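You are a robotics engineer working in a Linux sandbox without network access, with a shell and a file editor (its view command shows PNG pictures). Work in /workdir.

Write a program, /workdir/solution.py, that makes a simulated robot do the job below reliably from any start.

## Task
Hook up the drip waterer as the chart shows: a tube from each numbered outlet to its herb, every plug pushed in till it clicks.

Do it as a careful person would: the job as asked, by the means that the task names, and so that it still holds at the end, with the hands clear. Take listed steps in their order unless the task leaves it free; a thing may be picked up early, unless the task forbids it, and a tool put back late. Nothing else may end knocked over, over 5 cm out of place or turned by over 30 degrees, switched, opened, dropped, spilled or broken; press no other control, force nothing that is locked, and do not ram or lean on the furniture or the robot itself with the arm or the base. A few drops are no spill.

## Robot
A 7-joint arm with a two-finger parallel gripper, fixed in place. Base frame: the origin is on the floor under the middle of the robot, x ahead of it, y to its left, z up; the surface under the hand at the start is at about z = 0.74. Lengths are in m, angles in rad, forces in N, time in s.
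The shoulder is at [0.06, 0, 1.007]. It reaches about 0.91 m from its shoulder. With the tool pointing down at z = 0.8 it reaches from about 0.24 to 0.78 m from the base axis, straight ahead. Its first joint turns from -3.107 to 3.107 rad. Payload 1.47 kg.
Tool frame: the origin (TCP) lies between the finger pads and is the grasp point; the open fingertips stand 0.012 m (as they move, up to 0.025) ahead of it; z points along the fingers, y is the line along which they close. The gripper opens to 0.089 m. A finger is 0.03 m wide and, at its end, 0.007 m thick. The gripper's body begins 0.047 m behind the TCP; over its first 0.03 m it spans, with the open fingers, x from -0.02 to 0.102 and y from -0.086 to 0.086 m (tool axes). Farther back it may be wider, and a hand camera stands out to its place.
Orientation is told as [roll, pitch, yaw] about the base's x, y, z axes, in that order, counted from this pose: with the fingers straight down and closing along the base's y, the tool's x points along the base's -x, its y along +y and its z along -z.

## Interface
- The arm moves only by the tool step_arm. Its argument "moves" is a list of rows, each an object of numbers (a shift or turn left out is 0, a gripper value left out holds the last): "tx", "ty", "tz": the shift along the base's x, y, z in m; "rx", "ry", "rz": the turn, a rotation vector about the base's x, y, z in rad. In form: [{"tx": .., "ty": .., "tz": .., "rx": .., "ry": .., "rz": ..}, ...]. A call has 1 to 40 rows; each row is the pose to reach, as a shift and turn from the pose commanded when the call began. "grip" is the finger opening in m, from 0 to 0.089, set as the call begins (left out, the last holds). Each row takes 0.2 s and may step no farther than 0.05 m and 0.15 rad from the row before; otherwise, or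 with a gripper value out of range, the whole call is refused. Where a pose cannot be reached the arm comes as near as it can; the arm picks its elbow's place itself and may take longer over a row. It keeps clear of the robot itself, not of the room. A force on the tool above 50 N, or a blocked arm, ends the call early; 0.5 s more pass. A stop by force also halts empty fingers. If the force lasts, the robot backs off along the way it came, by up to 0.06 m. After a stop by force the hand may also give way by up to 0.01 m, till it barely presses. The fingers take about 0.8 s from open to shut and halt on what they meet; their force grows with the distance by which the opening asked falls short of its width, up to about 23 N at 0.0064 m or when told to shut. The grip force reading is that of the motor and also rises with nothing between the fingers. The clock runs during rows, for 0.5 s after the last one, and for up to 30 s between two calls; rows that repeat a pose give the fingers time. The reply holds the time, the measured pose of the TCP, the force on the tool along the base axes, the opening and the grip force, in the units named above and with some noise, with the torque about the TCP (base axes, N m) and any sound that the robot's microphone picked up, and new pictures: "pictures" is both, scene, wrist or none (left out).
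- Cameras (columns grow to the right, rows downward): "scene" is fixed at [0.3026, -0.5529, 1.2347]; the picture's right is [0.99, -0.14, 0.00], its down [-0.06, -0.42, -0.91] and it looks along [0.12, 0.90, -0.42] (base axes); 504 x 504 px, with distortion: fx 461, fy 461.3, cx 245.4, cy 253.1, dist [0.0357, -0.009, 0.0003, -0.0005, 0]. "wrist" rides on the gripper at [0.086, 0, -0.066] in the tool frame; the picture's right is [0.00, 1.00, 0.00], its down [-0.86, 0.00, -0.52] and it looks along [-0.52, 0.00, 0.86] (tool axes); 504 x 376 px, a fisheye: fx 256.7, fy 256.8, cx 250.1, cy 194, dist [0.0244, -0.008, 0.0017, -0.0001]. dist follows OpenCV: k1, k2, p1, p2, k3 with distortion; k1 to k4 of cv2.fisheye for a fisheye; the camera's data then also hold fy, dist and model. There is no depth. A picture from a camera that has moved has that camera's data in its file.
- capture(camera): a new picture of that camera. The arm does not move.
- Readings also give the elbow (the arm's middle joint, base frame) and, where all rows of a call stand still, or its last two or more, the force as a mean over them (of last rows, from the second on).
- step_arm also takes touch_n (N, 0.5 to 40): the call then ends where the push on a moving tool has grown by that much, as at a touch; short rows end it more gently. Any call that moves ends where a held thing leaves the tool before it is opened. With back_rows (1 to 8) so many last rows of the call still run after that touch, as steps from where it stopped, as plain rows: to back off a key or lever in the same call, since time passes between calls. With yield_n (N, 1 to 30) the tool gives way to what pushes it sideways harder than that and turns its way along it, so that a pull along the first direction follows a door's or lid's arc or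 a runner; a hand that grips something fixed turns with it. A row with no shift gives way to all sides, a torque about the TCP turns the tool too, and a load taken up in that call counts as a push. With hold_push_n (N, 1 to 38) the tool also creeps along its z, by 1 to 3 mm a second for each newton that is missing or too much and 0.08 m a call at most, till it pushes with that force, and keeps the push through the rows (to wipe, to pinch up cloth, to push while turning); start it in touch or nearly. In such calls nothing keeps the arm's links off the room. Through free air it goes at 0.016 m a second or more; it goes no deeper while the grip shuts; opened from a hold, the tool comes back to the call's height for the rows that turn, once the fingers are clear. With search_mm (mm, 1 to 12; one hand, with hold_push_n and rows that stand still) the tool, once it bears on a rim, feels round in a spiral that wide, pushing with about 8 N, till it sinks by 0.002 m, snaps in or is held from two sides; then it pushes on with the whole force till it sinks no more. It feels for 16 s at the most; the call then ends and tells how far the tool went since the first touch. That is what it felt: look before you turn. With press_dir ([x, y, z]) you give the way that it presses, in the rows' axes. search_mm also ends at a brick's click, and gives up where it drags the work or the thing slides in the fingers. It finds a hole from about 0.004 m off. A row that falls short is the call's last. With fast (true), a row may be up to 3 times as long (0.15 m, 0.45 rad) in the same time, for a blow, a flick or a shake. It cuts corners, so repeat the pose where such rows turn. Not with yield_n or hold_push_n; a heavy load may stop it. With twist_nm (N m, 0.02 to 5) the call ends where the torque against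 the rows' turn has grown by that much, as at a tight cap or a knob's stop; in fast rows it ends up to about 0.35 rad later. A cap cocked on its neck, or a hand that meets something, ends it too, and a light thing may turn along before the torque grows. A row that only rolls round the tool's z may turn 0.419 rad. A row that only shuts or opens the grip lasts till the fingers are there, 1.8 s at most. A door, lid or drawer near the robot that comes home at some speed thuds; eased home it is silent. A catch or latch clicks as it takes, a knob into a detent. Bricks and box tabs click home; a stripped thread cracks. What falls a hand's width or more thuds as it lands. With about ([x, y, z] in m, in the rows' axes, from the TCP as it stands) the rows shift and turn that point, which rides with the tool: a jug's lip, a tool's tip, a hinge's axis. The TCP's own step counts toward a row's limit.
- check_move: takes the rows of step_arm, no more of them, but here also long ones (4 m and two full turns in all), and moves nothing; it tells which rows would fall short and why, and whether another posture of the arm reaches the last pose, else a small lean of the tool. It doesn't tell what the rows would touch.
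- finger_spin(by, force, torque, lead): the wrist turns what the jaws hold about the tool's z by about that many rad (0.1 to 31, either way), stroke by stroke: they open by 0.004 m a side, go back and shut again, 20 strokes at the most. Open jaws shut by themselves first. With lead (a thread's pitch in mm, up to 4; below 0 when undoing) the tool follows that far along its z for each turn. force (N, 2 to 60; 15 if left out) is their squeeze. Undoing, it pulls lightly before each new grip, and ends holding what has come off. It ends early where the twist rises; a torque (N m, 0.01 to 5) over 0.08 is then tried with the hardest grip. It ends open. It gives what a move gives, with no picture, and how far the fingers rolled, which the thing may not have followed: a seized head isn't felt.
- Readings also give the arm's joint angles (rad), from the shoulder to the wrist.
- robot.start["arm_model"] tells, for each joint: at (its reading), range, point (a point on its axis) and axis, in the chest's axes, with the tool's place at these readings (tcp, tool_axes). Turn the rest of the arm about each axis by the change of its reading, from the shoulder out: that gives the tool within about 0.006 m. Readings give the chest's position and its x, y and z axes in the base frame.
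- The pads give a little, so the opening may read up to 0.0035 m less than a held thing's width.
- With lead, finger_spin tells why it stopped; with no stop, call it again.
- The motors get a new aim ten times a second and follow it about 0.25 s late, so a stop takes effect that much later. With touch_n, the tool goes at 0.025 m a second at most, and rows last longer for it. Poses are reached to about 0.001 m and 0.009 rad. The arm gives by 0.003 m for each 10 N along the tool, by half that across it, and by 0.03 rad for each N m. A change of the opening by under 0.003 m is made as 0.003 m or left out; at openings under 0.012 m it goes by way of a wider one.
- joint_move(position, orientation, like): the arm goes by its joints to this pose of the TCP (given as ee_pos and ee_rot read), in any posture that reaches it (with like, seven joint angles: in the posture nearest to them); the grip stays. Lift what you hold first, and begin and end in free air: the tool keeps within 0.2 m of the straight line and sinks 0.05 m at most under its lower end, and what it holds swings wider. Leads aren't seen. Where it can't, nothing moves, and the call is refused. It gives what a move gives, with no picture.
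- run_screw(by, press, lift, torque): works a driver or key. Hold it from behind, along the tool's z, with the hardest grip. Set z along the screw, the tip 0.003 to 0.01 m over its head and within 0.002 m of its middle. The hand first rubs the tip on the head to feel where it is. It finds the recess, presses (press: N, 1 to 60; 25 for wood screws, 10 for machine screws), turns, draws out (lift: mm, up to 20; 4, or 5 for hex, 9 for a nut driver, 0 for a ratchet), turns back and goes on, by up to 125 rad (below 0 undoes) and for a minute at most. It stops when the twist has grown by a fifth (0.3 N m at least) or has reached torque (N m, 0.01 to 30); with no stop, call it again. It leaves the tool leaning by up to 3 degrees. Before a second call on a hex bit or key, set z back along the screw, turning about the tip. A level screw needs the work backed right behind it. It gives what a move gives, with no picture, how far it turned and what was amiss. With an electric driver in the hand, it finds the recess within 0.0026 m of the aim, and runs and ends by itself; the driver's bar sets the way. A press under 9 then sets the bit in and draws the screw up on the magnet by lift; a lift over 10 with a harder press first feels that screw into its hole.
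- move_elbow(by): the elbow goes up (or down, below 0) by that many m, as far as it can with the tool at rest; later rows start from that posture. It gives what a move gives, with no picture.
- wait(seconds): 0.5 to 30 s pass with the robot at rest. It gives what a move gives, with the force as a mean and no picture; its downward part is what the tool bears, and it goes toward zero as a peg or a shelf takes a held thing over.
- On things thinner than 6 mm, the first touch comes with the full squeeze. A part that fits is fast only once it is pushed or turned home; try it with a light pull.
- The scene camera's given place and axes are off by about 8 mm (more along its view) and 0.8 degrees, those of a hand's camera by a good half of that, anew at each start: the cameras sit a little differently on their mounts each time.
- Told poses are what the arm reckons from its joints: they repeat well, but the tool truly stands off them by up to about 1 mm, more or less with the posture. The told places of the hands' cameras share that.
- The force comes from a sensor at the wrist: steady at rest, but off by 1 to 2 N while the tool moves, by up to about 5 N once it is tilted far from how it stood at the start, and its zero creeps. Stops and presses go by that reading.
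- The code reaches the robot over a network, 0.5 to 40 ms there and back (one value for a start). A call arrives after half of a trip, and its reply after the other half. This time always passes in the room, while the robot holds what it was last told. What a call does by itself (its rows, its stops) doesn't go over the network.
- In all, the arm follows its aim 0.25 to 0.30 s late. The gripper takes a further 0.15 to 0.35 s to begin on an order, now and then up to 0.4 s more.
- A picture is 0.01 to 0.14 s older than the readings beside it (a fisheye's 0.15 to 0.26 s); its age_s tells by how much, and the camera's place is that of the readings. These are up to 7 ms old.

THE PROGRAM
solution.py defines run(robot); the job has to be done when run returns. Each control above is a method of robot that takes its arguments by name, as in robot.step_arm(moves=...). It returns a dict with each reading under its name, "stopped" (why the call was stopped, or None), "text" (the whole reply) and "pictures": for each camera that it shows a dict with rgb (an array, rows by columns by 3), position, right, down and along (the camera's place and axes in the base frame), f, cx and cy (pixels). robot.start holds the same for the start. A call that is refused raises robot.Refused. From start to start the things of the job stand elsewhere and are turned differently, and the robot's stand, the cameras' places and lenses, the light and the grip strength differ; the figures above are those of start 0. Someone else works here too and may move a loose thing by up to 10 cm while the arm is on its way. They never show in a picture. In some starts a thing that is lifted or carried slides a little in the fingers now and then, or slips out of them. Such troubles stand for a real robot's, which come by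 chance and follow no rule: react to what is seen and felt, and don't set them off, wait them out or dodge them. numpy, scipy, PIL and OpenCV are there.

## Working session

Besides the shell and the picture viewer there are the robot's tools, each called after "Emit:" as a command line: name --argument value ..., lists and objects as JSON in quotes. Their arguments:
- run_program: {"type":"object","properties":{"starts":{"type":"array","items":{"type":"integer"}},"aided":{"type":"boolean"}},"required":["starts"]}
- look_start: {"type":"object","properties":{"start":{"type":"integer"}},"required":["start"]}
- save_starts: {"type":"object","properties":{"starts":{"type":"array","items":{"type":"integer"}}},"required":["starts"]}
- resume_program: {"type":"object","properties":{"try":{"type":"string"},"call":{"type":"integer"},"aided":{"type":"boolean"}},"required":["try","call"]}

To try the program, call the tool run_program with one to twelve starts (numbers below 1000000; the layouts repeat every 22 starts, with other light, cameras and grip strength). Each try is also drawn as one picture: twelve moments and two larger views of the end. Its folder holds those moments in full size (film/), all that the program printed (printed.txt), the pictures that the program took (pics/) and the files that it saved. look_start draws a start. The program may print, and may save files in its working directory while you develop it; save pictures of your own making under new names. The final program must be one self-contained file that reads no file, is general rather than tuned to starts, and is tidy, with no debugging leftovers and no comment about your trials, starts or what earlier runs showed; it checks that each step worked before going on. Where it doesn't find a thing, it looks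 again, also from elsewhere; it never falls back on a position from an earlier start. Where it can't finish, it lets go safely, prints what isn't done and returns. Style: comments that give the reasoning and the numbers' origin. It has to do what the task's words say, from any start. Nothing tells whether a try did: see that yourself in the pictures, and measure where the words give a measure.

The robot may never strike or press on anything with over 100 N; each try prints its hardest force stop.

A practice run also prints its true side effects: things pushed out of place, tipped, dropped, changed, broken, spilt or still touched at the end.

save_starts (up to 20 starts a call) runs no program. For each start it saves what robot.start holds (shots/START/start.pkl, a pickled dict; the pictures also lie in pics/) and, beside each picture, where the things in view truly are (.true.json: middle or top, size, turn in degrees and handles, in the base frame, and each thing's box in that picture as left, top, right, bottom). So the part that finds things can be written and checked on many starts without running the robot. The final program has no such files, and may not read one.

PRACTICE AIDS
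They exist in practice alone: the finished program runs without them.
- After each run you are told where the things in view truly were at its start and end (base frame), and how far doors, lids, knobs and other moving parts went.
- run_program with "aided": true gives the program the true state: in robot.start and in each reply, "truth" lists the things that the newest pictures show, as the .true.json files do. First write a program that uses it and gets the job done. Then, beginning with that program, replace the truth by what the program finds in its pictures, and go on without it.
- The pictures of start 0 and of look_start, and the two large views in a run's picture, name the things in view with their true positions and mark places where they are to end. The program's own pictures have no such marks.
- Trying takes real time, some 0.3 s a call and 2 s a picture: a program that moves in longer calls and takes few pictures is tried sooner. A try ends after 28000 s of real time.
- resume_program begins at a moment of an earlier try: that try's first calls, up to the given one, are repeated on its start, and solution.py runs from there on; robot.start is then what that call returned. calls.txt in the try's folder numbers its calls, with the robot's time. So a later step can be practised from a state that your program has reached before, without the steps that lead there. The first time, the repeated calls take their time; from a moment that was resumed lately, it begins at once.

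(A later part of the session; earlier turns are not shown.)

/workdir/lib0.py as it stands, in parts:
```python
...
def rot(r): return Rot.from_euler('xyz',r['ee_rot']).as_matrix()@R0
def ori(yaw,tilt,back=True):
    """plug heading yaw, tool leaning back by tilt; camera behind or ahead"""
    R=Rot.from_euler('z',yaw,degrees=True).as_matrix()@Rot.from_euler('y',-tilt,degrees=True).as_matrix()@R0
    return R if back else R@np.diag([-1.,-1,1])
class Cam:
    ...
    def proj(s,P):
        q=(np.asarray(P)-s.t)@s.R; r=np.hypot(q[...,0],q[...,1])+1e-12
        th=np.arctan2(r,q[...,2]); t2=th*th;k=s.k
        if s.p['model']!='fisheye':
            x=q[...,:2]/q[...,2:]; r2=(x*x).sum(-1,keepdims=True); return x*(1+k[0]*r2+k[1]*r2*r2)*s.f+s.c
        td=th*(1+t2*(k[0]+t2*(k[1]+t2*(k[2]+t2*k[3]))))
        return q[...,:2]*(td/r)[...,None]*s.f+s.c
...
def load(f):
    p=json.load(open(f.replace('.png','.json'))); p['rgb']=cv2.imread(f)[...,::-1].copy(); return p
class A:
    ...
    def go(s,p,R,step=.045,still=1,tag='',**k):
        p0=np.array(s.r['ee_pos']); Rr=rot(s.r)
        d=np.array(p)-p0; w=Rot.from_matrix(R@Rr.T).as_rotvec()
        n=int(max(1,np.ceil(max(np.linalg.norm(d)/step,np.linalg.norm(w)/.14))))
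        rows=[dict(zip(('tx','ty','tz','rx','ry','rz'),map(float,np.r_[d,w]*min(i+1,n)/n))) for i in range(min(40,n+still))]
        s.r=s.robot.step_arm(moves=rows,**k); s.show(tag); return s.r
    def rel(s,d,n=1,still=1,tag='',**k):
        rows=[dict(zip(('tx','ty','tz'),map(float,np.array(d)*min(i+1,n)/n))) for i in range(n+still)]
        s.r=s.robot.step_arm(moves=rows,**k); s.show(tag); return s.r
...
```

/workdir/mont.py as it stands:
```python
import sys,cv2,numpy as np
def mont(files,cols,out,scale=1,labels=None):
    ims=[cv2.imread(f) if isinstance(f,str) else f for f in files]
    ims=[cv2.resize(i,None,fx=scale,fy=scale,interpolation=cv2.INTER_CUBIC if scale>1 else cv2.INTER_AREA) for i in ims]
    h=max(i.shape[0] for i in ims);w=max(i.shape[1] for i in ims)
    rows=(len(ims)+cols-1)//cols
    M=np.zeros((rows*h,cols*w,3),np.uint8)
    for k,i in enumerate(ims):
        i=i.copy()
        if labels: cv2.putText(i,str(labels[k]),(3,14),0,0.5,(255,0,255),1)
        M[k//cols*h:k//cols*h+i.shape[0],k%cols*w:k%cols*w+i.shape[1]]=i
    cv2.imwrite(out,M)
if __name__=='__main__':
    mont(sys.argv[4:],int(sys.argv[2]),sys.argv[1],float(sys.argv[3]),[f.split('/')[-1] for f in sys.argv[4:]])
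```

```bash
cd /workdir; cat > solution.py <<'E'
import sys; sys.path.insert(0,'/workdir')
from lib0 import *
def hd(a): return np.array([np.cos(np.radians(a)),np.sin(np.radians(a)),0])
def run(robot):
    a=A(robot)
    W=dict(pictures='both',still=2)
    def pick(c,h):
        c=np.array(c); sh=c+hd(h)*0.0115   # shoulder
        p=sh-hd(h)*0.0175; p[2]=0.80
        a.go(p+[0,0,.1],ori(h,0),grip=0.024)
        a.go(p,ori(h,0),**W)
        p[2]=0.772; a.go(p,ori(h,0))
        a.rel([0,0,-.015],n=10,touch_n=3,tag='touch')
        a.rel([0,0,0.0012],tag='up',**W)
        a.rel([0,0,0.0],tag='close',grip=0.0,still=5,pictures='both')
    def insert(s,h):
        s=np.array(s); p=s-hd(h)*(0.0175+0.012+0.008)+[0,0,0.018]
        a.go(p-hd(h)*.02+[0,0,.04],ori(h,0))
        a.go(p,ori(h,0),**W)
        a.rel(hd(h)*0.024,n=12,touch_n=6,tag='push',**W)
        a.rel([0,0,0],still=5,hold_push_n=30,search_mm=4,press_dir=list(hd(h)),tag='search',pictures='both')
        a.rel([0,0,0],tag='rest')
        a.rel([0,0,0],grip=0.022,still=4,tag='open',pictures='both')
        a.rel(np.array([0,0,.05])-hd(h)*.005,n=3,**W)
    pick([0.391,-0.079,.747],-86)
    a.go([.39,-.05,.85],ori(-86,0),**W)
    a.go([.39,.05,1.0],ori(-86,0),**W)
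    a.go([.39,.1,1.2],ori(-60,0),**W)
    a.go([.39,.1,1.42],ori(-60,0),**W)
    a.go([.39,-.1,1.42],ori(-60,0),**W)
    a.go([.39,-.1,1.34],ori(-60,0),**W)
    a.go([.39,.05,1.2],ori(-40,0),**W)
    a.go([.39,.25,1.0],ori(-20,0),**W)
    a.go([.39,.35,.9],ori(3.5,0),**W)
    insert([0.4845,0.3523,0.8017],3.5)
    a.go([.40,.1,1.05],ori(-30,0),**W)
E
```

```text
(no output)
```

Emit:
run_program --starts '[0]'

```text
start 0: the program ran to its end; ended at 44 s after 23 calls; force stops 0; side effects: none; picture: runs/006_start0/film.png
truly, at the start (base frame, m): drip tube middle [0.283, 0.233, 0.743]; tube plug middle [0.245, 0.529, 0.747], turned 9.0 degrees; tube plug middle [0.302, -0.064, 0.747], turned -176.0 degrees; drip tube middle [0.259, 0.435, 0.745]; tube plug middle [0.278, 0.731, 0.747], turned 3.0 degrees; tube plug middle [0.237, 0.138, 0.747], turned -180.0 degrees; drip tube middle [0.327, 0.364, 0.743]; tube plug middle [0.343, 0.662, 0.747], turned -3.0 degrees; tube plug middle [0.312, 0.066, 0.747], turned 177.0 degrees; drip tube middle [0.374, 0.219, 0.743]; tube plug middle [0.357, 0.517, 0.747], turned 3.0 degrees; tube plug middle [0.391, -0.079, 0.747], turned -176.0 degrees; drip tube middle [0.405, 0.284, 0.743]; tube plug middle [0.394, 0.582, 0.747], turned 2.0 degrees; tube plug middle [0.415, -0.015, 0.747], turned -177.0 degrees; drip waterer middle [0.578, 0.358, 0.816], turned -86.0 degrees
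truly, at the end (base frame, m): drip tube middle [0.283, 0.233, 0.743]; tube plug middle [0.245, 0.529, 0.748], turned 8.0 degrees; tube plug middle [0.302, -0.064, 0.747], turned -176.0 degrees; drip tube middle [0.259, 0.435, 0.745]; tube plug middle [0.279, 0.732, 0.748], turned 2.0 degrees; tube plug middle [0.238, 0.137, 0.748], turned 176.0 degrees; drip tube middle [0.327, 0.364, 0.743]; tube plug middle [0.343, 0.662, 0.748], turned -3.0 degrees; tube plug middle [0.311, 0.066, 0.748], turned 177.0 degrees; drip tube middle [0.286, 0.283, 0.749]; tube plug middle [0.345, 0.086, 0.749], turned 96.0 degrees; tube plug middle [0.486, 0.363, 0.748], turned 52.0 degrees; drip tube middle [0.405, 0.284, 0.743]; tube plug middle [0.394, 0.582, 0.748], turned 2.0 degrees; tube plug middle [0.415, -0.015, 0.748], turned -178.0 degrees; long herb box middle [0.542, 0.033, 0.826], turned -97.0 degrees
 [0.02, 0.06, 0.0] 0.0135 22.5 [0.29, -0.39, -0.1, 1.74, -0.03, 1.78, -2.25] None ['mean force: [0.67, 0.2, -0.85]']
 24.3 [0.3901, 0.2498, 1.0001] [0.0, 0.0, -0.349] F [0.6, 0.1, -0.5] M [0.0, 0.08, -0.01] 0.0135 23.4 [0.49, -0.21, 0.15, 2.17, 0.03, 1.18, -2.17] None ['mean force: [0.52, 0.49, -0.9]']
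 26.1 [0.3891, 0.3501, 0.9002] [-0.003, 0.002, 0.061] F [0.3, -0.2, -0.5] M [0.05, 0.02, -0.01] 0.0135 22.9 [0.58, 0.12, 0.24, 2.1, -0.04, 0.93, -2.36] None ['mean force: [0.59, 0.13, -0.69]']
 27.2 [0.428, 0.3484, 0.8592] [0.0, -0.003, 0.061] F [0.3, -0.1, -0.5] M [0.02, 0.06, 0.0] 0.0135 23.2 [0.55, 0.26, 0.22, 2.05, -0.08, 0.84, -2.39] None []
 28.4 [0.4471, 0.3501, 0.82] [0.0, -0.003, 0.061] F [0.4, -0.3, -0.2] M [0.05, 0.05, -0.01] 0.0135 23.2 [0.55, 0.37, 0.2, 2.02, -0.11, 0.76, -2.39] None ['mean force: [0.97, 0.16, -0.74]']
push 30.6 [0.4557, 0.3512, 0.8191] [-0.001, 0.003, 0.064] F [-0.2, -0.4, -0.3] M [0.06, 0.08, 0.0] 0.0135 23.6 [0.54, 0.4, 0.2, 1.98, -0.11, 0.78, -2.4] stopped in row 8: the force on the tool changed by as much as was asked; the commanded pose now lies on the row's line, as far along as the tool got ["stopped in row 8: the force on the tool changed by as much as was asked; the commanded pose now lies on the row's line, as far along as the tool got"]
search 37.4 [0.4848, 0.3511, 0.8163] [-0.01, 0.071, 0.063] F [0.4, -0.4, -0.5] M [0.06, 0.05, 0.0] 0.0 16.9 [0.49, 0.5, 0.21, 1.81, -0.09, 0.9, -2.47] stopped in row 6: the held thing left the tool; the commanded pose is now the measured one ['mean force: [-7.87, -0.84, -0.16]', 'the tool went since the first touch: [0.029, -0.0002, -0.0031]', 'stopped in row 6: the held thing left the tool; the commanded pose is now the measured one']
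rest 38.4 [0.4843, 0.3511, 0.816] [-0.01, 0.071, 0.063] F [0.3, -0.3, -0.5] M [0.04, 0.04, 0.0] 0.0 17.2 [0.49, 0.5, 0.21, 1.81, -0.09, 0.9, -2.47] None ['mean force: [0.28, -0.29, -0.52]']
open 40.3 [0.4843, 0.3511, 0.816] [-0.01, 0.071, 0.063] F [0.3, -0.3, -0.6] M [0.04, 0.05, -0.01] 0.0219 0.1 [0.49, 0.5, 0.21, 1.81, -0.09, 0.9, -2.47] None ['mean force: [0.3, -0.27, -0.49]']
 41.9 [0.4796, 0.3511, 0.8659] [-0.01, 0.071, 0.063] F [0.1, -0.6, -0.7] M [0.09, 0.02, -0.01] 0.0219 0.0 [0.48, 0.42, 0.23, 1.79, -0.07, 1.01, -2.47] None ['mean force: [-0.09, -0.49, -0.51]']
 44.5 [0.4003, 0.0998, 1.0502] [0.0, 0.0, -0.523] F [0.5, -0.3, -0.3] M [0.04, 0.07, 0.0] 0.0219 0.1 [0.24, -0.42, 0.04, 2.21, 0.02, 1.35, -2.35] None ['mean force: [0.01, -0.9, -0.1]']
```

```bash
cd /workdir; head -7 runs/006_start0/printed.txt | cut -c1-150; python3 mont.py v/a.png 4 1 $(ls runs/006_start0/pics/*scene.png | tail -n 15 | head -12);  python3 mont.py v/b.png 4 1 $(ls runs/006_start0/pics/*wrist.png | tail -n 17 | sed -n '1,4p;7p;10p;12,17p')
```

```text
 3.3 [0.3902, -0.0734, 0.8996] [0.001, 0.003, -1.503] F [0.3, 0.2, 0.1] M [-0.03, 0.04, 0.0] 0.0243 0.1 [0.25, -0.4, -0.46, 2.6, -0.21, 0.92, -1.69] N
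 4.9 [0.391, -0.073, 0.8005] [-0.002, -0.002, -1.499] F [0.6, -0.1, -0.7] M [0.01, 0.09, 0.0] 0.0243 0.1 [0.3, -0.11, -0.53, 2.71, -0.12, 0.53, -1.77]
 5.8 [0.3906, -0.0722, 0.7725] [0.005, -0.002, -1.499] F [0.3, -0.1, 2.6] M [0.05, -0.09, 0.02] 0.0243 0.2 [0.32, -0.0, -0.53, 2.73, -0.01, 0.41, -1.8
touch 6.9 [0.3901, -0.0721, 0.772] [0.005, -0.002, -1.498] F [0.2, -0.1, -0.1] M [0.02, 0.04, 0.0] 0.0243 0.0 [0.32, -0.0, -0.53, 2.73, -0.01, 0.41, -
up 8.0 [0.3904, -0.0723, 0.7734] [0.003, -0.002, -1.498] F [0.4, -0.3, 0.0] M [0.04, 0.05, 0.0] 0.0243 0.1 [0.32, -0.01, -0.53, 2.73, -0.01, 0.42, -1.
close 10.2 [0.3904, -0.0723, 0.7734] [0.003, -0.002, -1.498] F [0.5, -0.2, 0.1] M [0.02, 0.07, 0.0] 0.0135 23.0 [0.32, -0.01, -0.53, 2.73, -0.01, 0.42
 11.6 [0.3903, -0.0503, 0.8505] [-0.003, 0.0, -1.506] F [0.0, -0.5, -0.4] M [0.05, 0.0, 0.0] 0.0135 22.8 [0.3, -0.29, -0.46, 2.68, -0.19, 0.74, -1.64]
```

View /workdir/v/a.png

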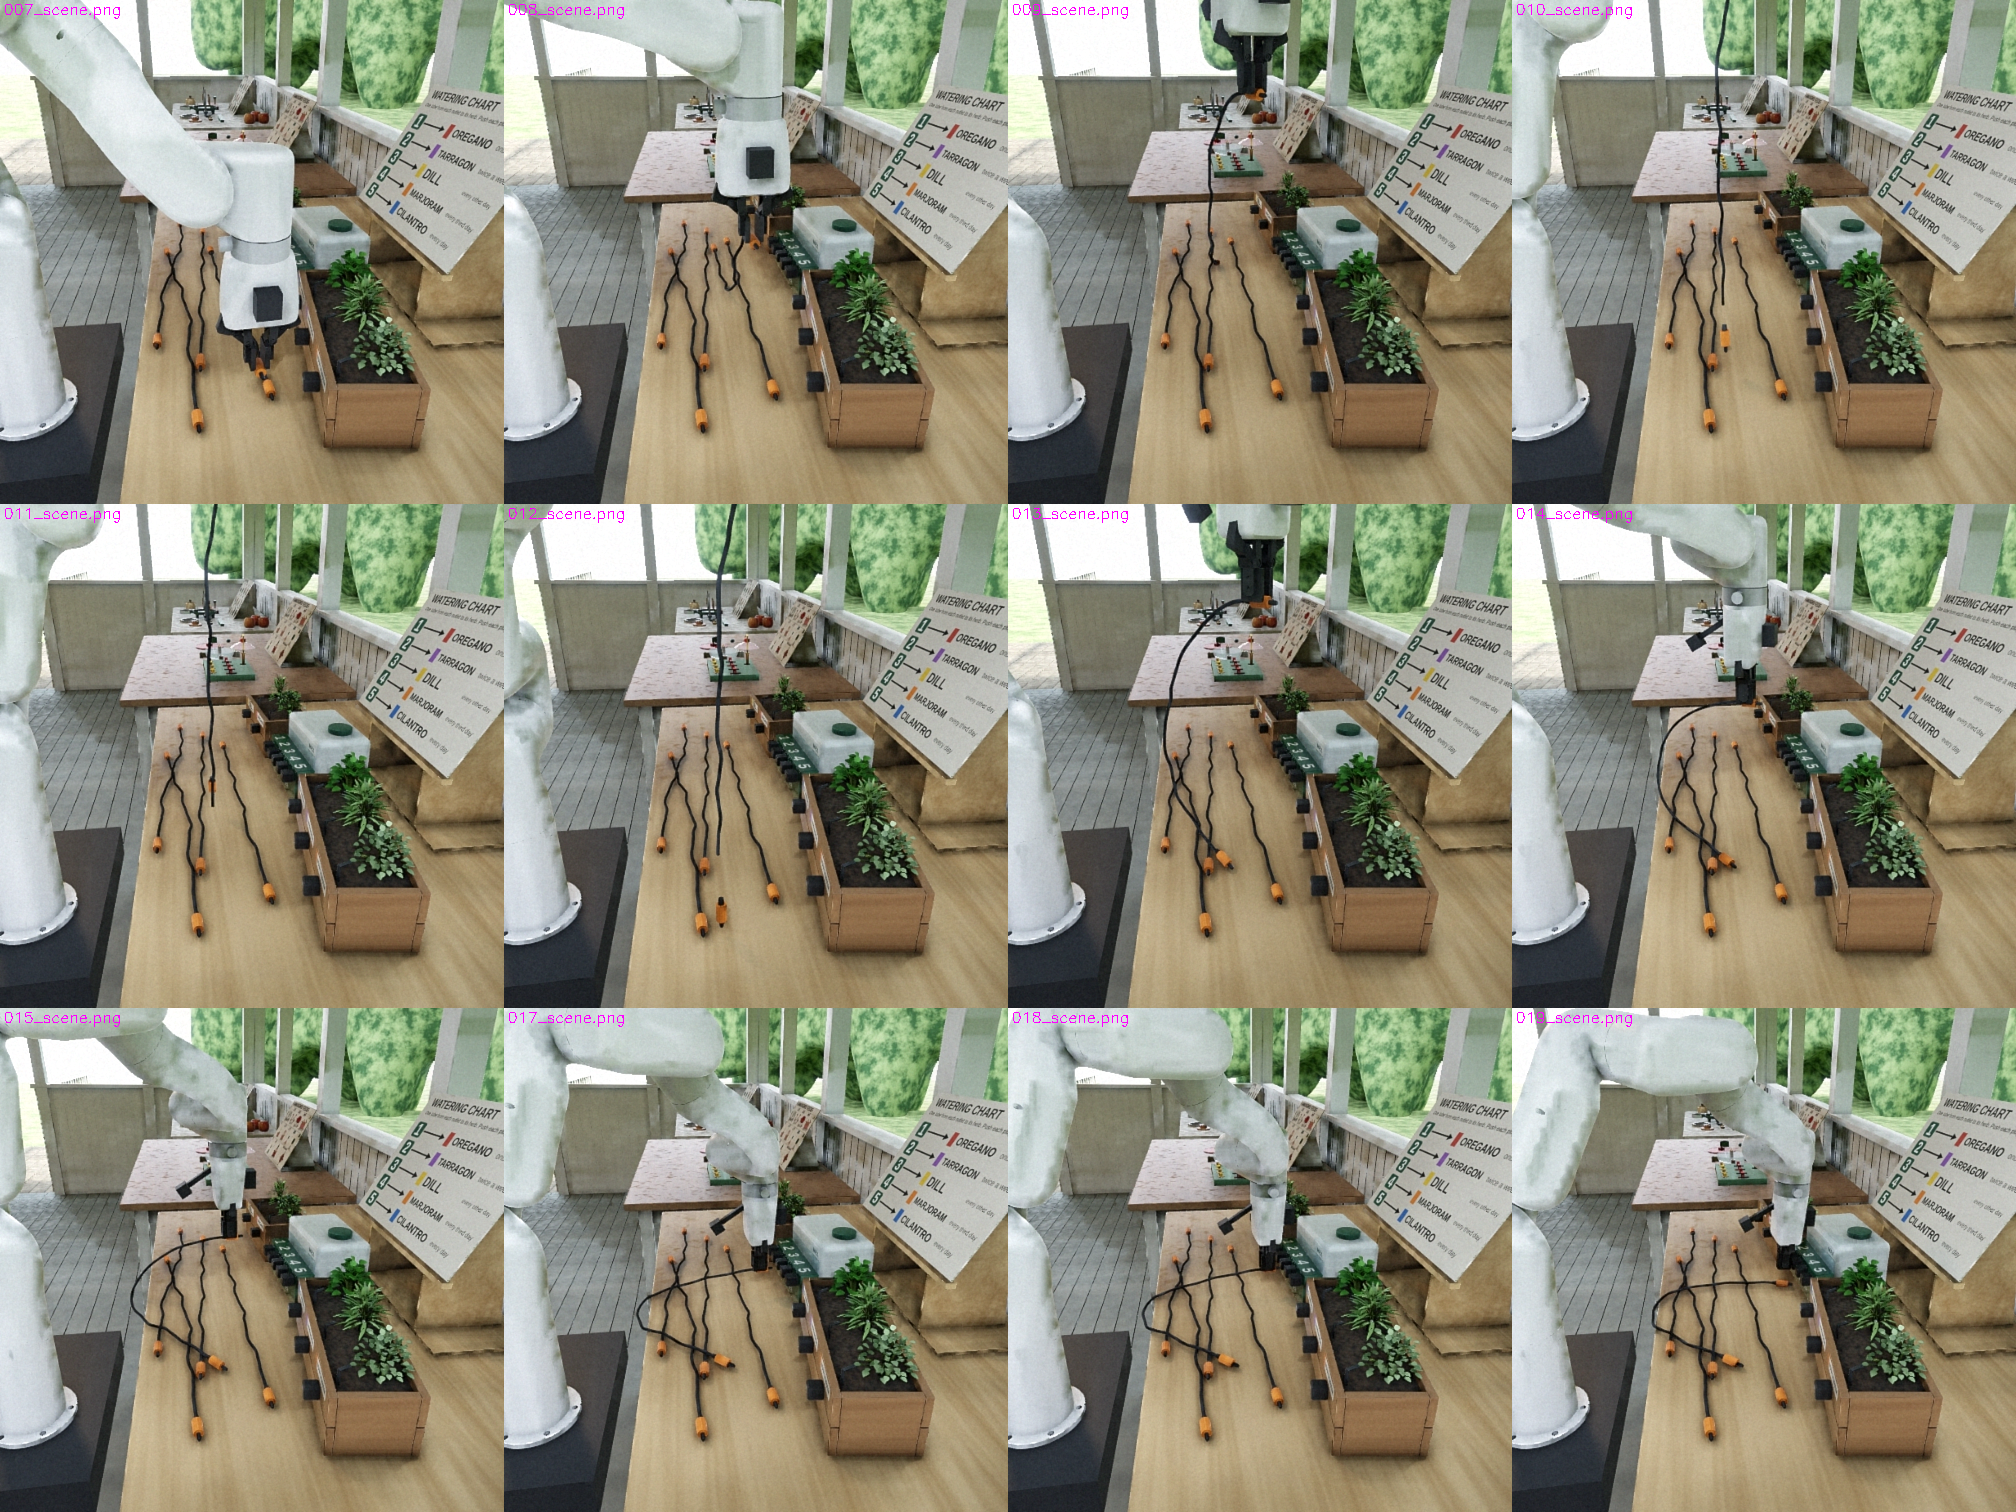

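View /workdir/v/b.png

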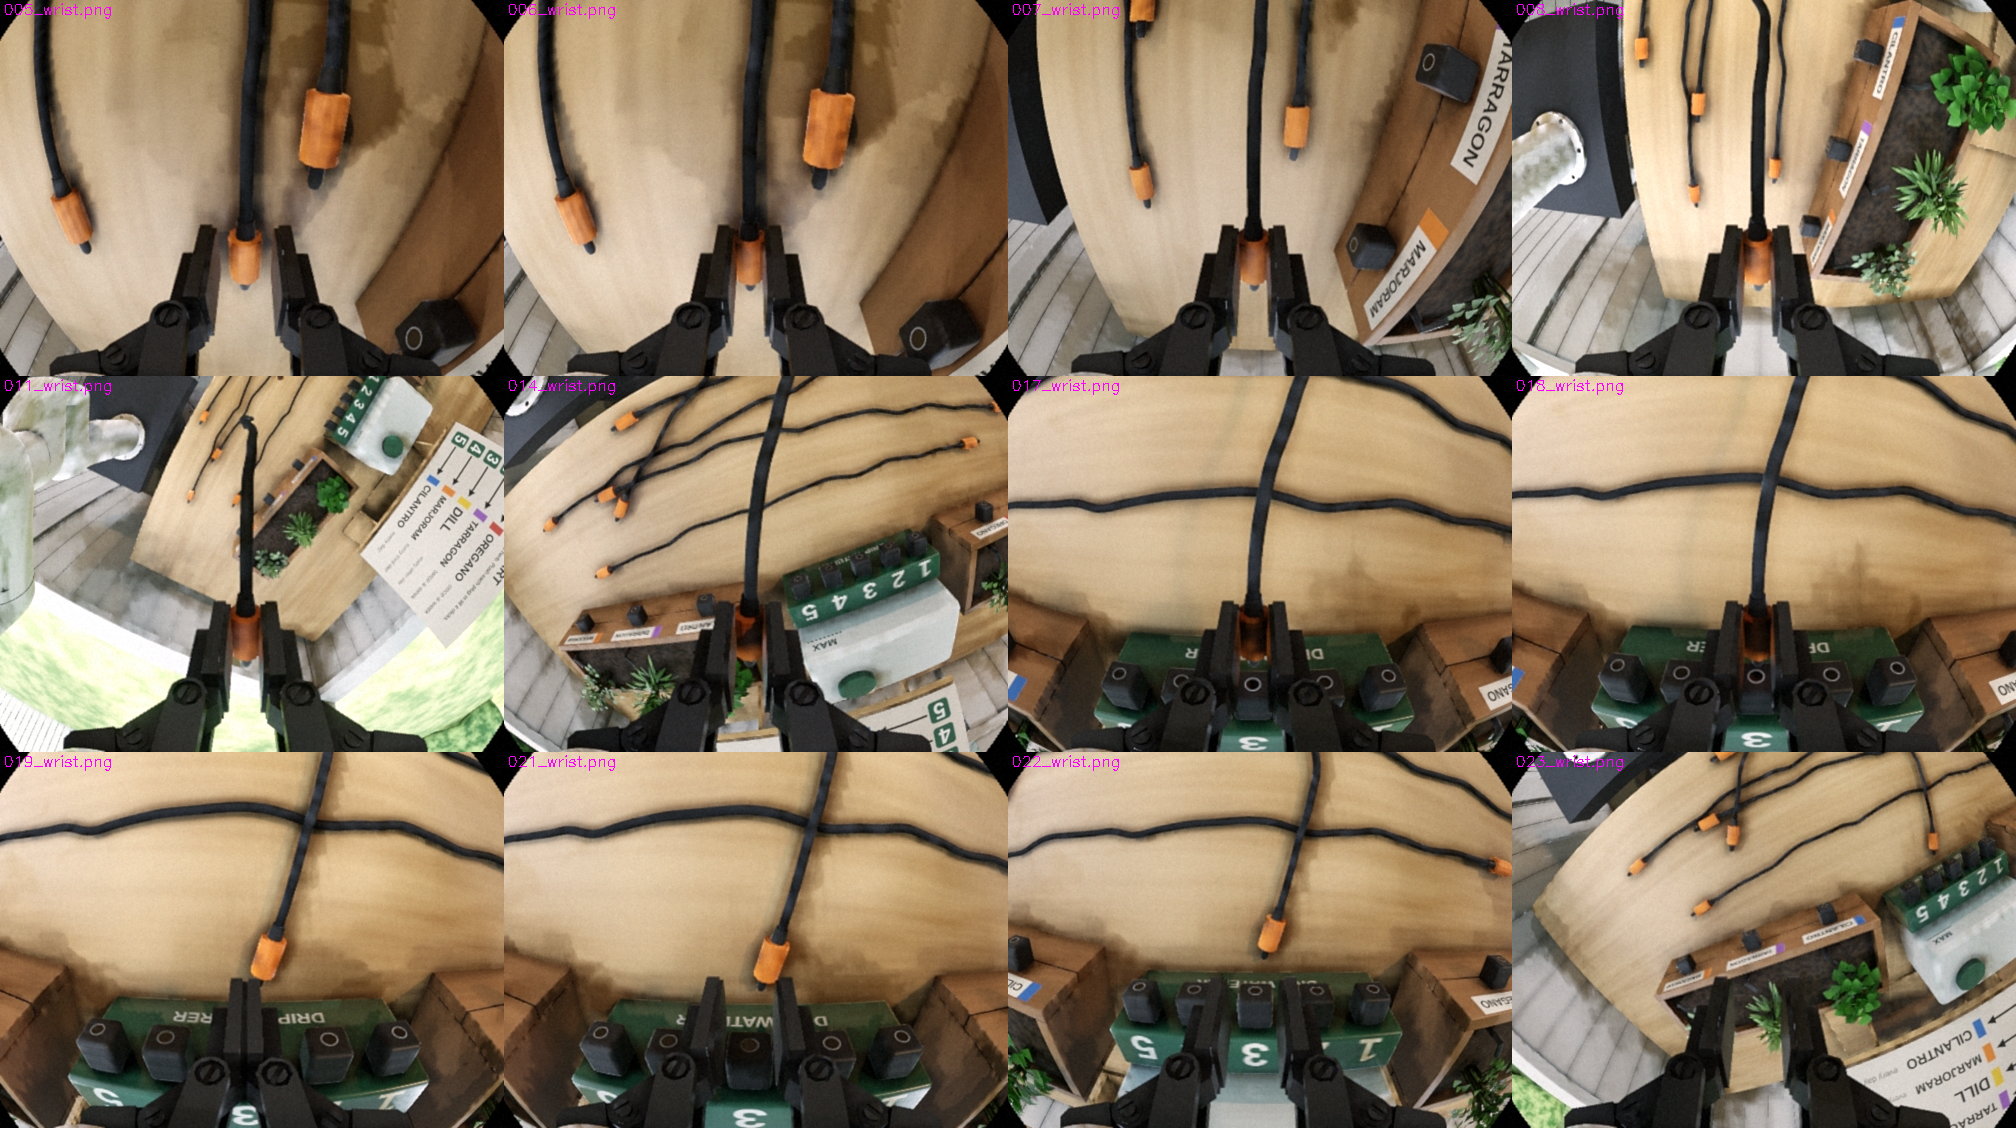

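```bash
cd /workdir; cat > solution.py <<'E'
import sys; sys.path.insert(0,'/workdir')
from lib0 import *
def hd(a): return np.array([np.cos(np.radians(a)),np.sin(np.radians(a)),0])
def run(robot):
    a=A(robot)
    W=dict(pictures='both',still=2)
    sc=robot.start['pictures']['scene']
    R=np.array([-sc['along'],sc['right'],sc['down']]).T
    R[:,0]=np.cross(R[:,1],R[:,2]); u,_,vt=np.linalg.svd(R);R=u@vt
    R=R@np.diag([-1,-1,1.]) if R[:,0]@sc['along']<0 else R
    p=sc['position']+0.36*sc['along']+0.06*sc['down']
    a.go([.38,0,1.1],ori(-90,0),grip=0.024)
    a.go(p,R,pictures='scene',still=2)
    a.go(p,R,pictures='scene',still=5,grip=0.015)
    a.go(p,R@Rot.from_euler('z',-90,degrees=True).as_matrix(),pictures='scene',still=2)
    a.go([.38,0,1.1],ori(-90,0),grip=0.024)
    def pick(c,h):
        c=np.array(c); sh=c+hd(h)*0.0115   # shoulder
        p=sh-hd(h)*0.0175; p[2]=0.80
        a.go(p+[0,0,.1],ori(h,0),grip=0.024)
        p[2]=0.772; a.go(p,ori(h,0))
        a.rel([0,0,-.015],n=10,touch_n=3,tag='touch')
        a.rel([0,0,0.0012],tag='up',**W)
        a.rel([0,0,0.0],tag='close',grip=0.0,still=5,pictures='both')
    def insert(s,h):
        s=np.array(s); p=s-hd(h)*(0.0175+0.012+0.008)+[0,0,0.018]
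        a.go(p-hd(h)*.02+[0,0,.04],ori(h,0))
        a.go(p,ori(h,0),**W)
        a.rel(hd(h)*0.024,n=12,touch_n=6,tag='push',**W)
        a.rel([0,0,0],still=5,hold_push_n=30,search_mm=4,press_dir=list(hd(h)),tag='search',pictures='both')
        a.rel([0,0,0],tag='rest')
        a.rel([0,0,0],grip=0.022,still=4,tag='open',pictures='both')
        a.rel(np.array([0,0,.05])-hd(h)*.005,n=3,**W)
    pick([0.302,-0.064,.747],-86)
    a.go([.32,-.05,.85],ori(-86,0),**W)
    a.go([.38,.15,.88],ori(-45,0),**W)
    a.go([.41,.27,.88],ori(3.5,0),**W)
    insert([0.4893,0.2726,0.8017],3.5)
    a.go([.40,.3,1.05],ori(0,0),**W)
E
```

```text
(no output)
```

Emit:
run_program --starts '[0]'

```text
start 0: the program ran to its end; ended at 48 s after 21 calls; force stops 0; side effects: none; picture: runs/007_start0/film.png
truly, at the start (base frame, m): drip tube middle [0.283, 0.233, 0.743]; tube plug middle [0.245, 0.529, 0.747], turned 9.0 degrees; tube plug middle [0.302, -0.064, 0.747], turned -176.0 degrees; drip tube middle [0.259, 0.435, 0.745]; tube plug middle [0.278, 0.731, 0.747], turned 3.0 degrees; tube plug middle [0.237, 0.138, 0.747], turned -180.0 degrees; drip tube middle [0.327, 0.364, 0.743]; tube plug middle [0.343, 0.662, 0.747], turned -3.0 degrees; tube plug middle [0.312, 0.066, 0.747], turned 177.0 degrees; drip tube middle [0.374, 0.219, 0.743]; tube plug middle [0.357, 0.517, 0.747], turned 3.0 degrees; tube plug middle [0.391, -0.079, 0.747], turned -176.0 degrees; drip tube middle [0.405, 0.284, 0.743]; tube plug middle [0.394, 0.582, 0.747], turned 2.0 degrees; tube plug middle [0.415, -0.015, 0.747], turned -177.0 degrees; drip waterer middle [0.578, 0.358, 0.816], turned -86.0 degrees
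truly, at the end (base frame, m): drip tube middle [0.316, 0.364, 0.758]; tube plug middle [0.235, 0.616, 0.748], turned -1.0 degrees; tube plug middle [0.542, 0.267, 0.802], turned 22.0 degrees; drip tube middle [0.254, 0.435, 0.745]; tube plug middle [0.28, 0.732, 0.748], turned 2.0 degrees; tube plug middle [0.238, 0.139, 0.748], turned -178.0 degrees; drip tube middle [0.327, 0.364, 0.743]; tube plug middle [0.343, 0.662, 0.747], turned -3.0 degrees; tube plug middle [0.312, 0.066, 0.747], turned 177.0 degrees; drip tube middle [0.374, 0.219, 0.743]; tube plug middle [0.357, 0.517, 0.747], turned 3.0 degrees; tube plug middle [0.391, -0.079, 0.747], turned -176.0 degrees; drip tube middle [0.405, 0.284, 0.743]; tube plug middle [0.394, 0.582, 0.747], turned 2.0 degrees; tube plug middle [0.415, -0.015, 0.747], turned -177.0 degrees; drip waterer middle [0.628, 0.366, 0.816], turned -78.0 degrees
, -0.41, 0.4, -1.61] None ['mean force: [0.3, -0.5, -0.33]']
 23.5 [0.3195, -0.0504, 0.85] [-0.003, 0.002, -1.504] F [0.1, -0.1, -0.8] M [0.05, 0.0, -0.01] 0.0147 22.8 [0.23, -0.6, -0.48, 2.89, -0.35, 0.83, -1.56] None ['mean force: [-0.36, 0.09, -0.06]']
 25.7 [0.3801, 0.1511, 0.8797] [0.004, -0.004, -0.782] F [0.3, -0.5, 0.0] M [0.03, 0.02, 0.01] 0.0147 23.0 [0.74, -0.28, -0.3, 2.59, -0.11, 0.82, -1.83] None ['mean force: [0.4, -0.19, -0.08]']
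 28.1 [0.4098, 0.2694, 0.8797] [0.002, 0.0, 0.058] F [0.2, -0.3, -0.5] M [0.02, 0.01, 0.01] 0.0147 22.2 [0.9, 0.02, -0.25, 2.28, 0.01, 0.83, -2.55] None ['mean force: [0.39, -0.13, -0.3]']
 29.0 [0.4322, 0.2688, 0.8602] [0.002, -0.002, 0.056] F [0.2, -0.4, -0.4] M [0.04, 0.01, 0.02] 0.0147 23.7 [0.88, 0.12, -0.26, 2.24, 0.04, 0.79, -2.6] None []
 30.4 [0.4518, 0.2699, 0.8196] [-0.007, 0.0, 0.066] F [0.2, -0.3, 0.0] M [0.03, -0.01, 0.02] 0.0147 23.0 [0.84, 0.25, -0.24, 2.2, 0.08, 0.7, -2.66] None ['mean force: [0.55, -0.16, -0.23]']
push 32.5 [0.4642, 0.2707, 0.8202] [-0.007, -0.002, 0.065] F [1.0, -0.6, 0.1] M [0.01, -0.04, 0.0] 0.0147 23.1 [0.83, 0.28, -0.24, 2.16, 0.09, 0.72, -2.68] stopped in row 8: the force on the tool changed by as much as was asked; the commanded pose now lies on the row's line, as far along as the tool got ["stopped in row 8: the force on the tool changed by as much as was asked; the commanded pose now lies on the row's line, as far along as the tool got"]
search 41.3 [0.5392, 0.2673, 0.8203] [-0.032, 0.12, 0.166] F [-6.2, -1.4, -1.7] M [0.08, 0.12, 0.12] 0.0147 22.3 [0.67, 0.53, -0.2, 1.74, 0.13, 1.0, -2.89] None ['mean force: [-8.8, -2.41, -0.07]', 'the tool went since the first touch: [0.0727, -0.0038, 0.0001]', 'heard: snap']
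rest 42.2 [0.5392, 0.2673, 0.8203] [-0.033, 0.12, 0.166] F [-6.4, -1.5, -1.6] M [0.1, 0.09, 0.11] 0.0147 23.1 [0.67, 0.53, -0.2, 1.74, 0.13, 1.0, -2.89] None ['mean force: [-6.36, -1.33, -1.62]']
open 44.6 [0.5392, 0.2673, 0.8203] [-0.033, 0.119, 0.166] F [0.3, -0.3, -0.5] M [0.03, 0.06, 0.0] 0.0216 0.1 [0.67, 0.53, -0.2, 1.75, 0.13, 1.0, -2.89] None ['mean force: [0.35, -0.41, -0.56]']
 46.2 [0.5396, 0.266, 0.8732] [-0.026, 0.108, 0.159] F [0.4, -0.4, -0.3] M [0.05, 0.07, -0.01] 0.0216 0.1 [0.67, 0.44, -0.19, 1.72, 0.1, 1.1, -2.87] None ['mean force: [0.36, -0.39, -0.17]']
 48.4 [0.3999, 0.2996, 1.0501] [-0.004, 0.002, -0.002] F [0.7, -0.3, -0.7] M [0.05, 0.11, 0.0] 0.0216 0.1 [0.82, -0.09, -0.09, 1.9, -0.01, 1.33, -2.41] None ['mean force: [0.13, -0.26, -0.13]']
```

```bash
cd /workdir; head -10 runs/007_start0/printed.txt | cut -c1-150; ls runs/007_start0/pics/*.png | xargs -n1 basename | tr '\n' ' '; python3 -c "
from lib0 import *
from mont import *
import glob,re
P='runs/007_start0/'
L=open(P+'printed.txt').read().split('\n')
ims=[]
for f,l in zip(sorted(glob.glob(P+'pics/*scene.png'))[1:4],L[1:4]):
    m=re.findall(r'\[(.*?)\]',l); p=np.array(eval(m[0])); R=rot(dict(ee_rot=eval(m[1])))
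    c=Cam(load(f)); g=np.arange(-.13,.13,.0004); z=np.arange(-.2,.05,.0004)
    ax=1 if len(ims)<2 else 0
    G=p+g[None,:,None]*R[:,ax]+z[:,None,None]*R[:,2]
    uv=c.proj(G).astype(np.float32); im=cv2.remap(cv2.imread(f),uv,None,cv2.INTER_CUBIC)
    im=(255*(im/255.)**.7).astype(np.uint8)
    for t in np.arange(-.12,.13,.02):
        x=int((t+.13)/.0004); cv2.line(im,(x,0),(x,999),(0,0,255),1); cv2.putText(im,'%d'%round(t*1000),(x,40),0,.4,(255,0,0))
    for t in np.arange(-.2,.05,.02):
        x=int((t+.2)/.0004); cv2.line(im,(0,x),(999,x),(0,0,255),1); cv2.putText(im,'%d'%round(t*1000),(0,x),0,.4,(255,0,0))
    ims.append(im)
w=sorted(glob.glob(P+'pics/*wrist.png'));s=sorted(glob.glob(P+'pics/*scene.png'))
ims+=[cv2.resize(cv2.imread(f),None,fx=1.28,fy=1.28) for f in [w[2],w[6],w[7],w[9]]]+[cv2.resize(cv2.imread(f),None,fx=1.24,fy=1.24) for f in [s[-5],s[-1]]]
mont(ims,3,'v/a.png')
"
```

```text
 3.2 [0.3797, -0.0003, 1.1001] [0.0, 0.003, -1.573] F [0.2, -0.3, -0.3] M [0.04, 0.02, 0.0] 0.0243 0.1 [0.38, -0.56, -0.27, 2.14, -0.14, 1.53, -1.41] 
 5.3 [0.3438, -0.2535, 1.0286] [0.002, -0.435, -1.707] F [0.4, 0.0, -1.3] M [-0.07, 0.06, -0.02] 0.0243 0.1 [0.13, -0.56, -0.51, 2.37, -0.73, 1.27, -1
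 7.1 [0.3437, -0.2545, 1.0298] [0.002, -0.435, -1.707] F [0.3, -0.2, -1.3] M [-0.06, 0.04, -0.02] 0.0153 0.1 [0.13, -0.56, -0.51, 2.37, -0.73, 1.27, -
 10.5 [0.3434, -0.2534, 1.0294] [-0.436, 0.007, -0.135] F [0.4, -0.2, -1.5] M [-0.07, 0.06, -0.03] 0.0153 0.1 [0.41, -0.66, -0.7, 2.35, -0.86, 1.4, -3
 13.4 [0.3804, -0.0004, 1.1006] [-0.005, -0.004, -1.578] F [0.4, -0.5, -0.4] M [0.07, 0.05, 0.0] 0.0243 0.1 [0.32, -0.54, -0.23, 2.14, -0.12, 1.54, -1
 15.2 [0.3013, -0.0572, 0.8991] [0.005, 0.0, -1.496] F [0.5, -0.1, -0.3] M [0.01, 0.08, 0.0] 0.0243 0.1 [0.18, -0.81, -0.41, 2.86, -0.34, 1.07, -1.6] 
 16.5 [0.3017, -0.0588, 0.7725] [-0.004, 0.004, -1.498] F [0.1, -0.6, 0.0] M [0.09, 0.0, 0.0] 0.0243 0.1 [0.21, -0.33, -0.58, 3.01, -0.42, 0.45, -1.61
touch 18.4 [0.3019, -0.0588, 0.7651] [-0.004, 0.002, -1.496] F [0.3, -0.7, -0.1] M [0.1, 0.03, -0.01] 0.0243 0.1 [0.22, -0.28, -0.59, 3.01, -0.41, 0.4
up 19.6 [0.3021, -0.0588, 0.7662] [-0.002, 0.002, -1.498] F [0.4, -0.5, -0.3] M [0.08, 0.05, -0.01] 0.0243 0.1 [0.22, -0.29, -0.59, 3.01, -0.41, 0.4, 
close 22.2 [0.3021, -0.0588, 0.7662] [-0.002, 0.002, -1.498] F [0.3, -0.6, -0.4] M [0.09, 0.03, 0.0] 0.0147 23.4 [0.22, -0.29, -0.59, 3.01, -0.41, 0.4
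000_scene.png 000_wrist.png 002_scene.png 003_scene.png 004_scene.png 010_scene.png 010_wrist.png 011_scene.png 011_wrist.png 012_scene.png 012_wrist.png 013_scene.png 013_wrist.png 014_scene.png 014_wrist.png 016_scene.png 016_wrist.png 017_scene.png 017_wrist.png 018_scene.png 018_wrist.png 020_scene.png 020_wrist.png 021_scene.png 021_wrist.png 022_scene.png 022_wrist.png 
```

View /workdir/v/a.png

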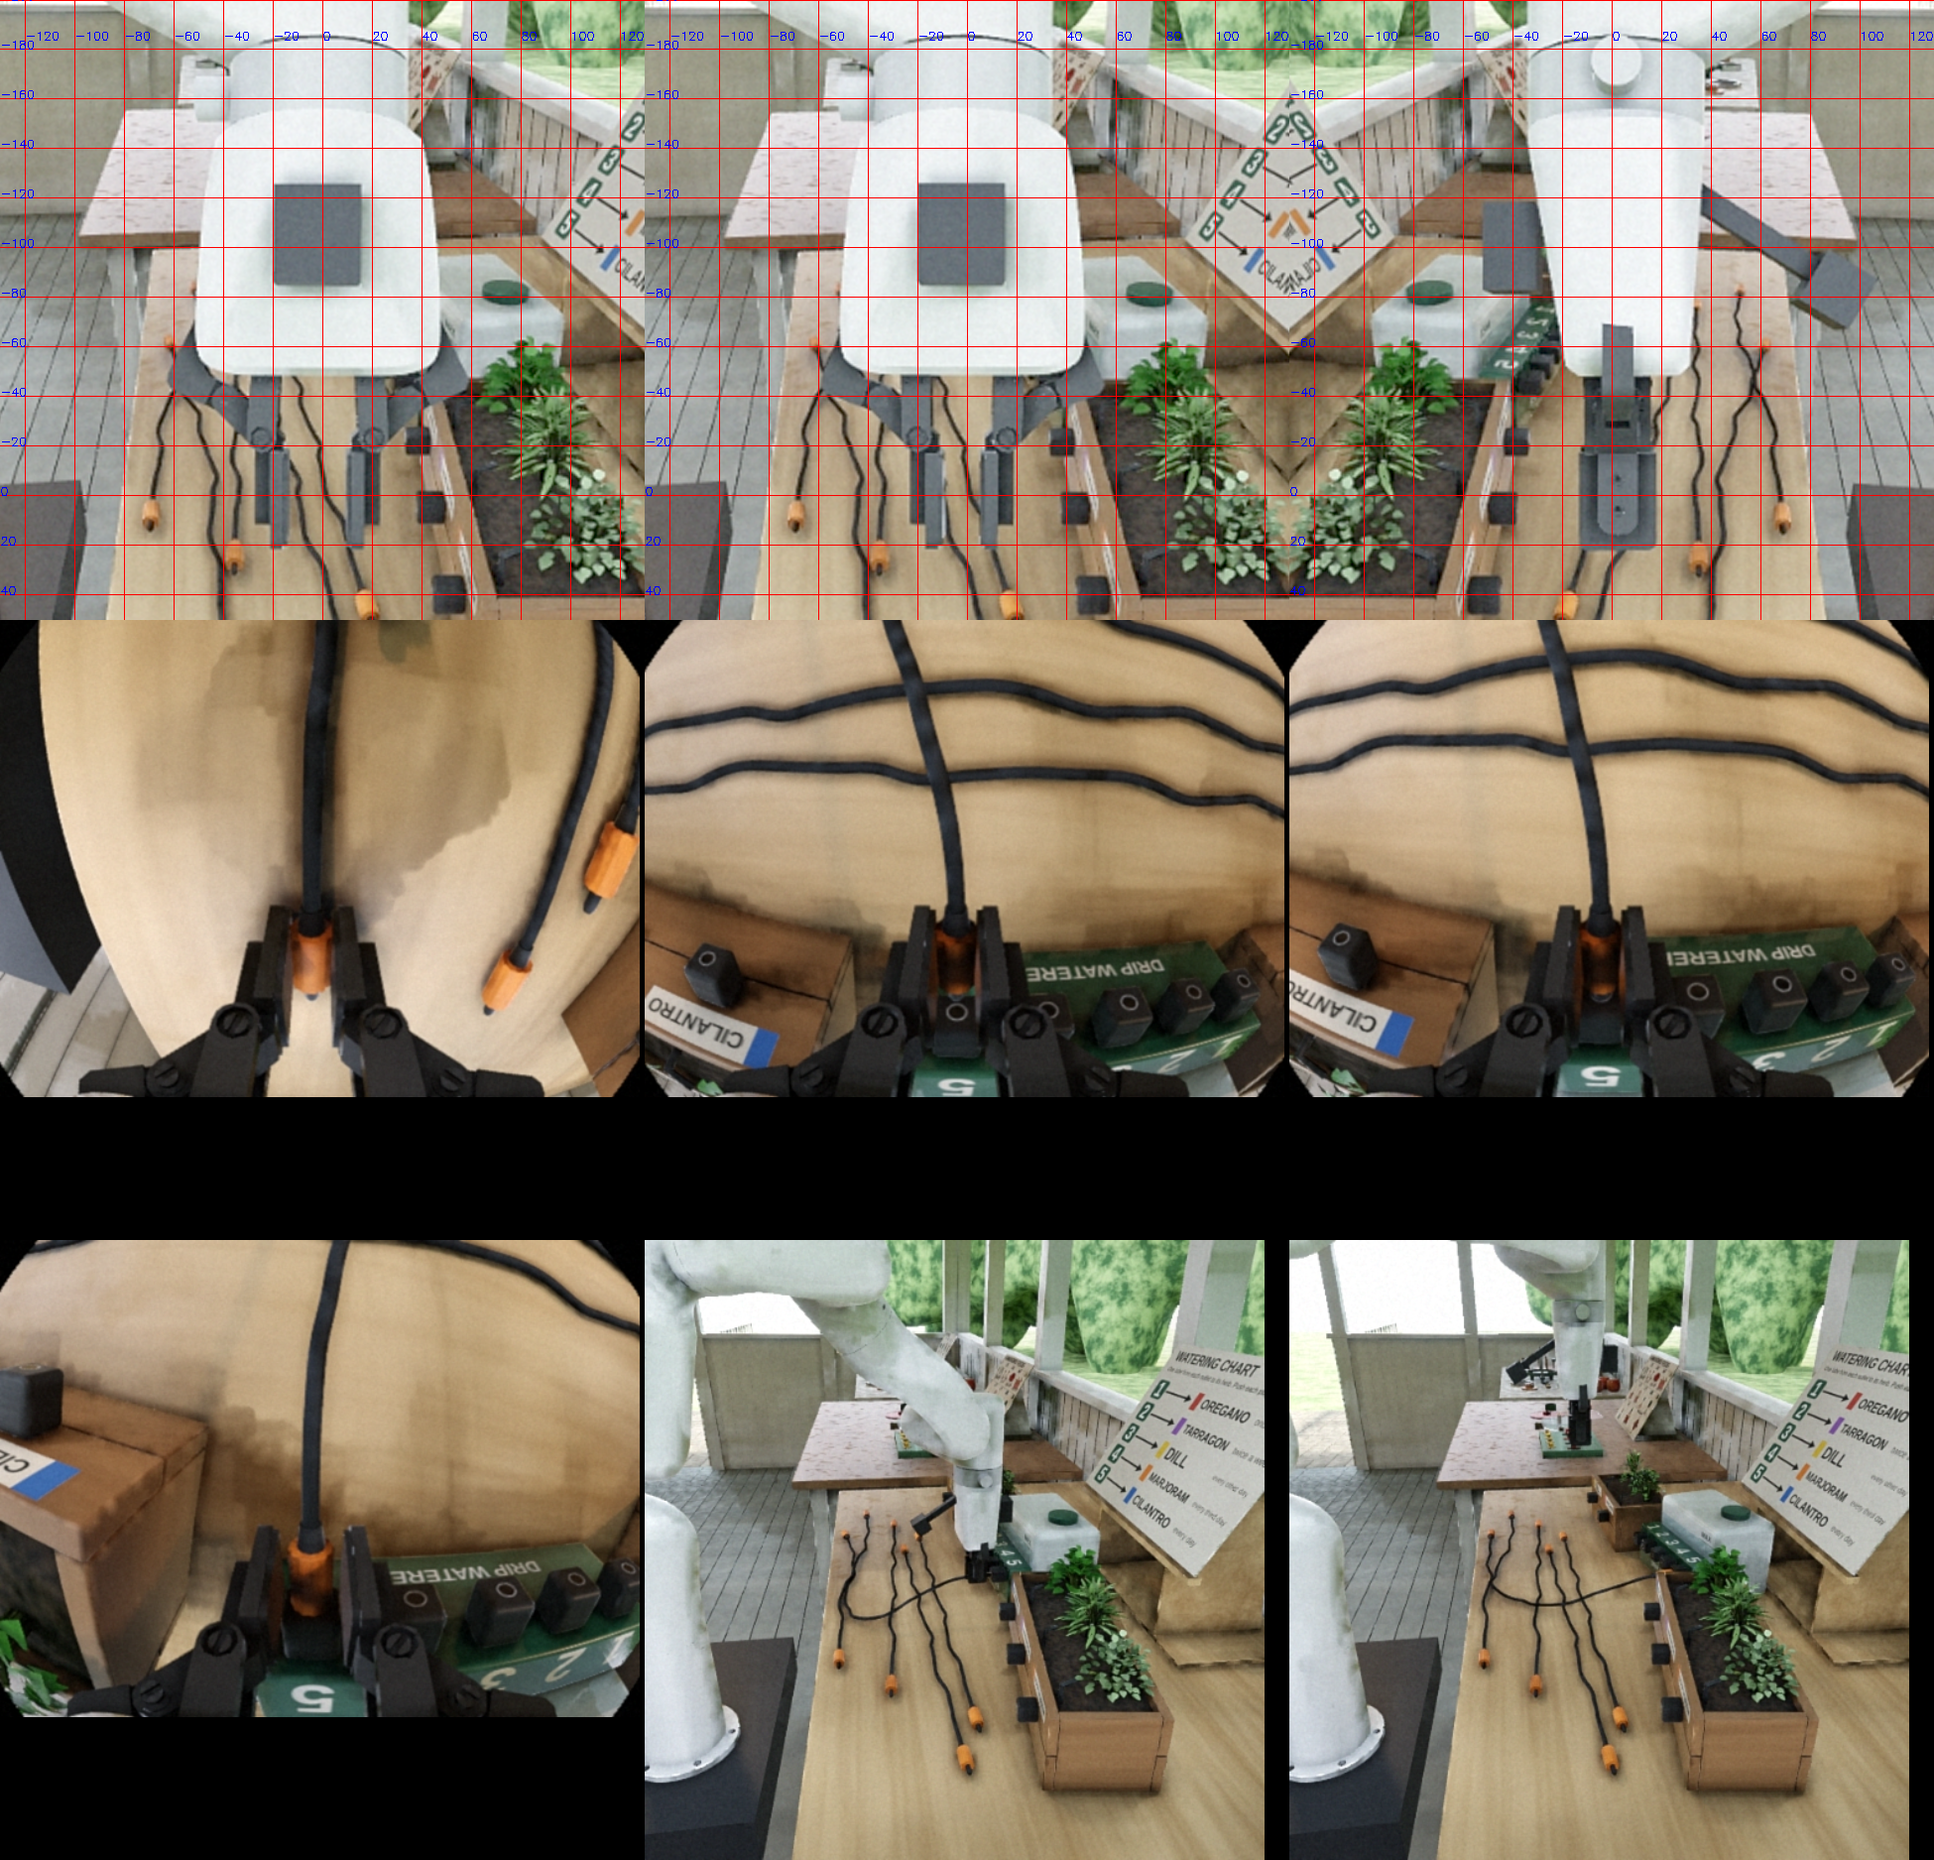

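```bash
cd /workdir; cat runs/007_start0/calls.txt | tr '\n' ';'; cat > solution.py <<'E'
import sys; sys.path.insert(0,'/workdir')
from lib0 import *
def hd(a): return np.array([np.cos(np.radians(a)),np.sin(np.radians(a)),0])
def run(robot):
    a=A(robot); a.v=False
    h=hd(3.5); S=np.array([0.4893,0.2726,0.8017])
    a.rel(h*.005)
    for i in range(22):
        r=a.rel(h*.001,still=2)
        print(i,np.round((np.array(r['ee_pos'])-S)@h+.0175,4),r['ee_pos'],r['ee_rot'],r.get('mean force'),r.get('heard'),r['stopped'])
    print(r.keys())
E
```

```text
1 3.2 s step_arm;2 5.3 s step_arm;3 7.1 s step_arm;4 10.5 s step_arm;5 13.4 s step_arm;6 15.2 s step_arm;7 16.5 s step_arm;8 18.4 s step_arm;9 19.6 s step_arm;10 22.2 s step_arm;11 23.5 s step_arm;12 25.7 s step_arm;13 28.1 s step_arm;14 29.0 s step_arm;15 30.4 s step_arm;16 32.5 s step_arm;17 41.3 s step_arm;18 42.2 s step_arm;19 44.6 s step_arm;20 46.2 s step_arm;21 48.4 s step_arm;
```

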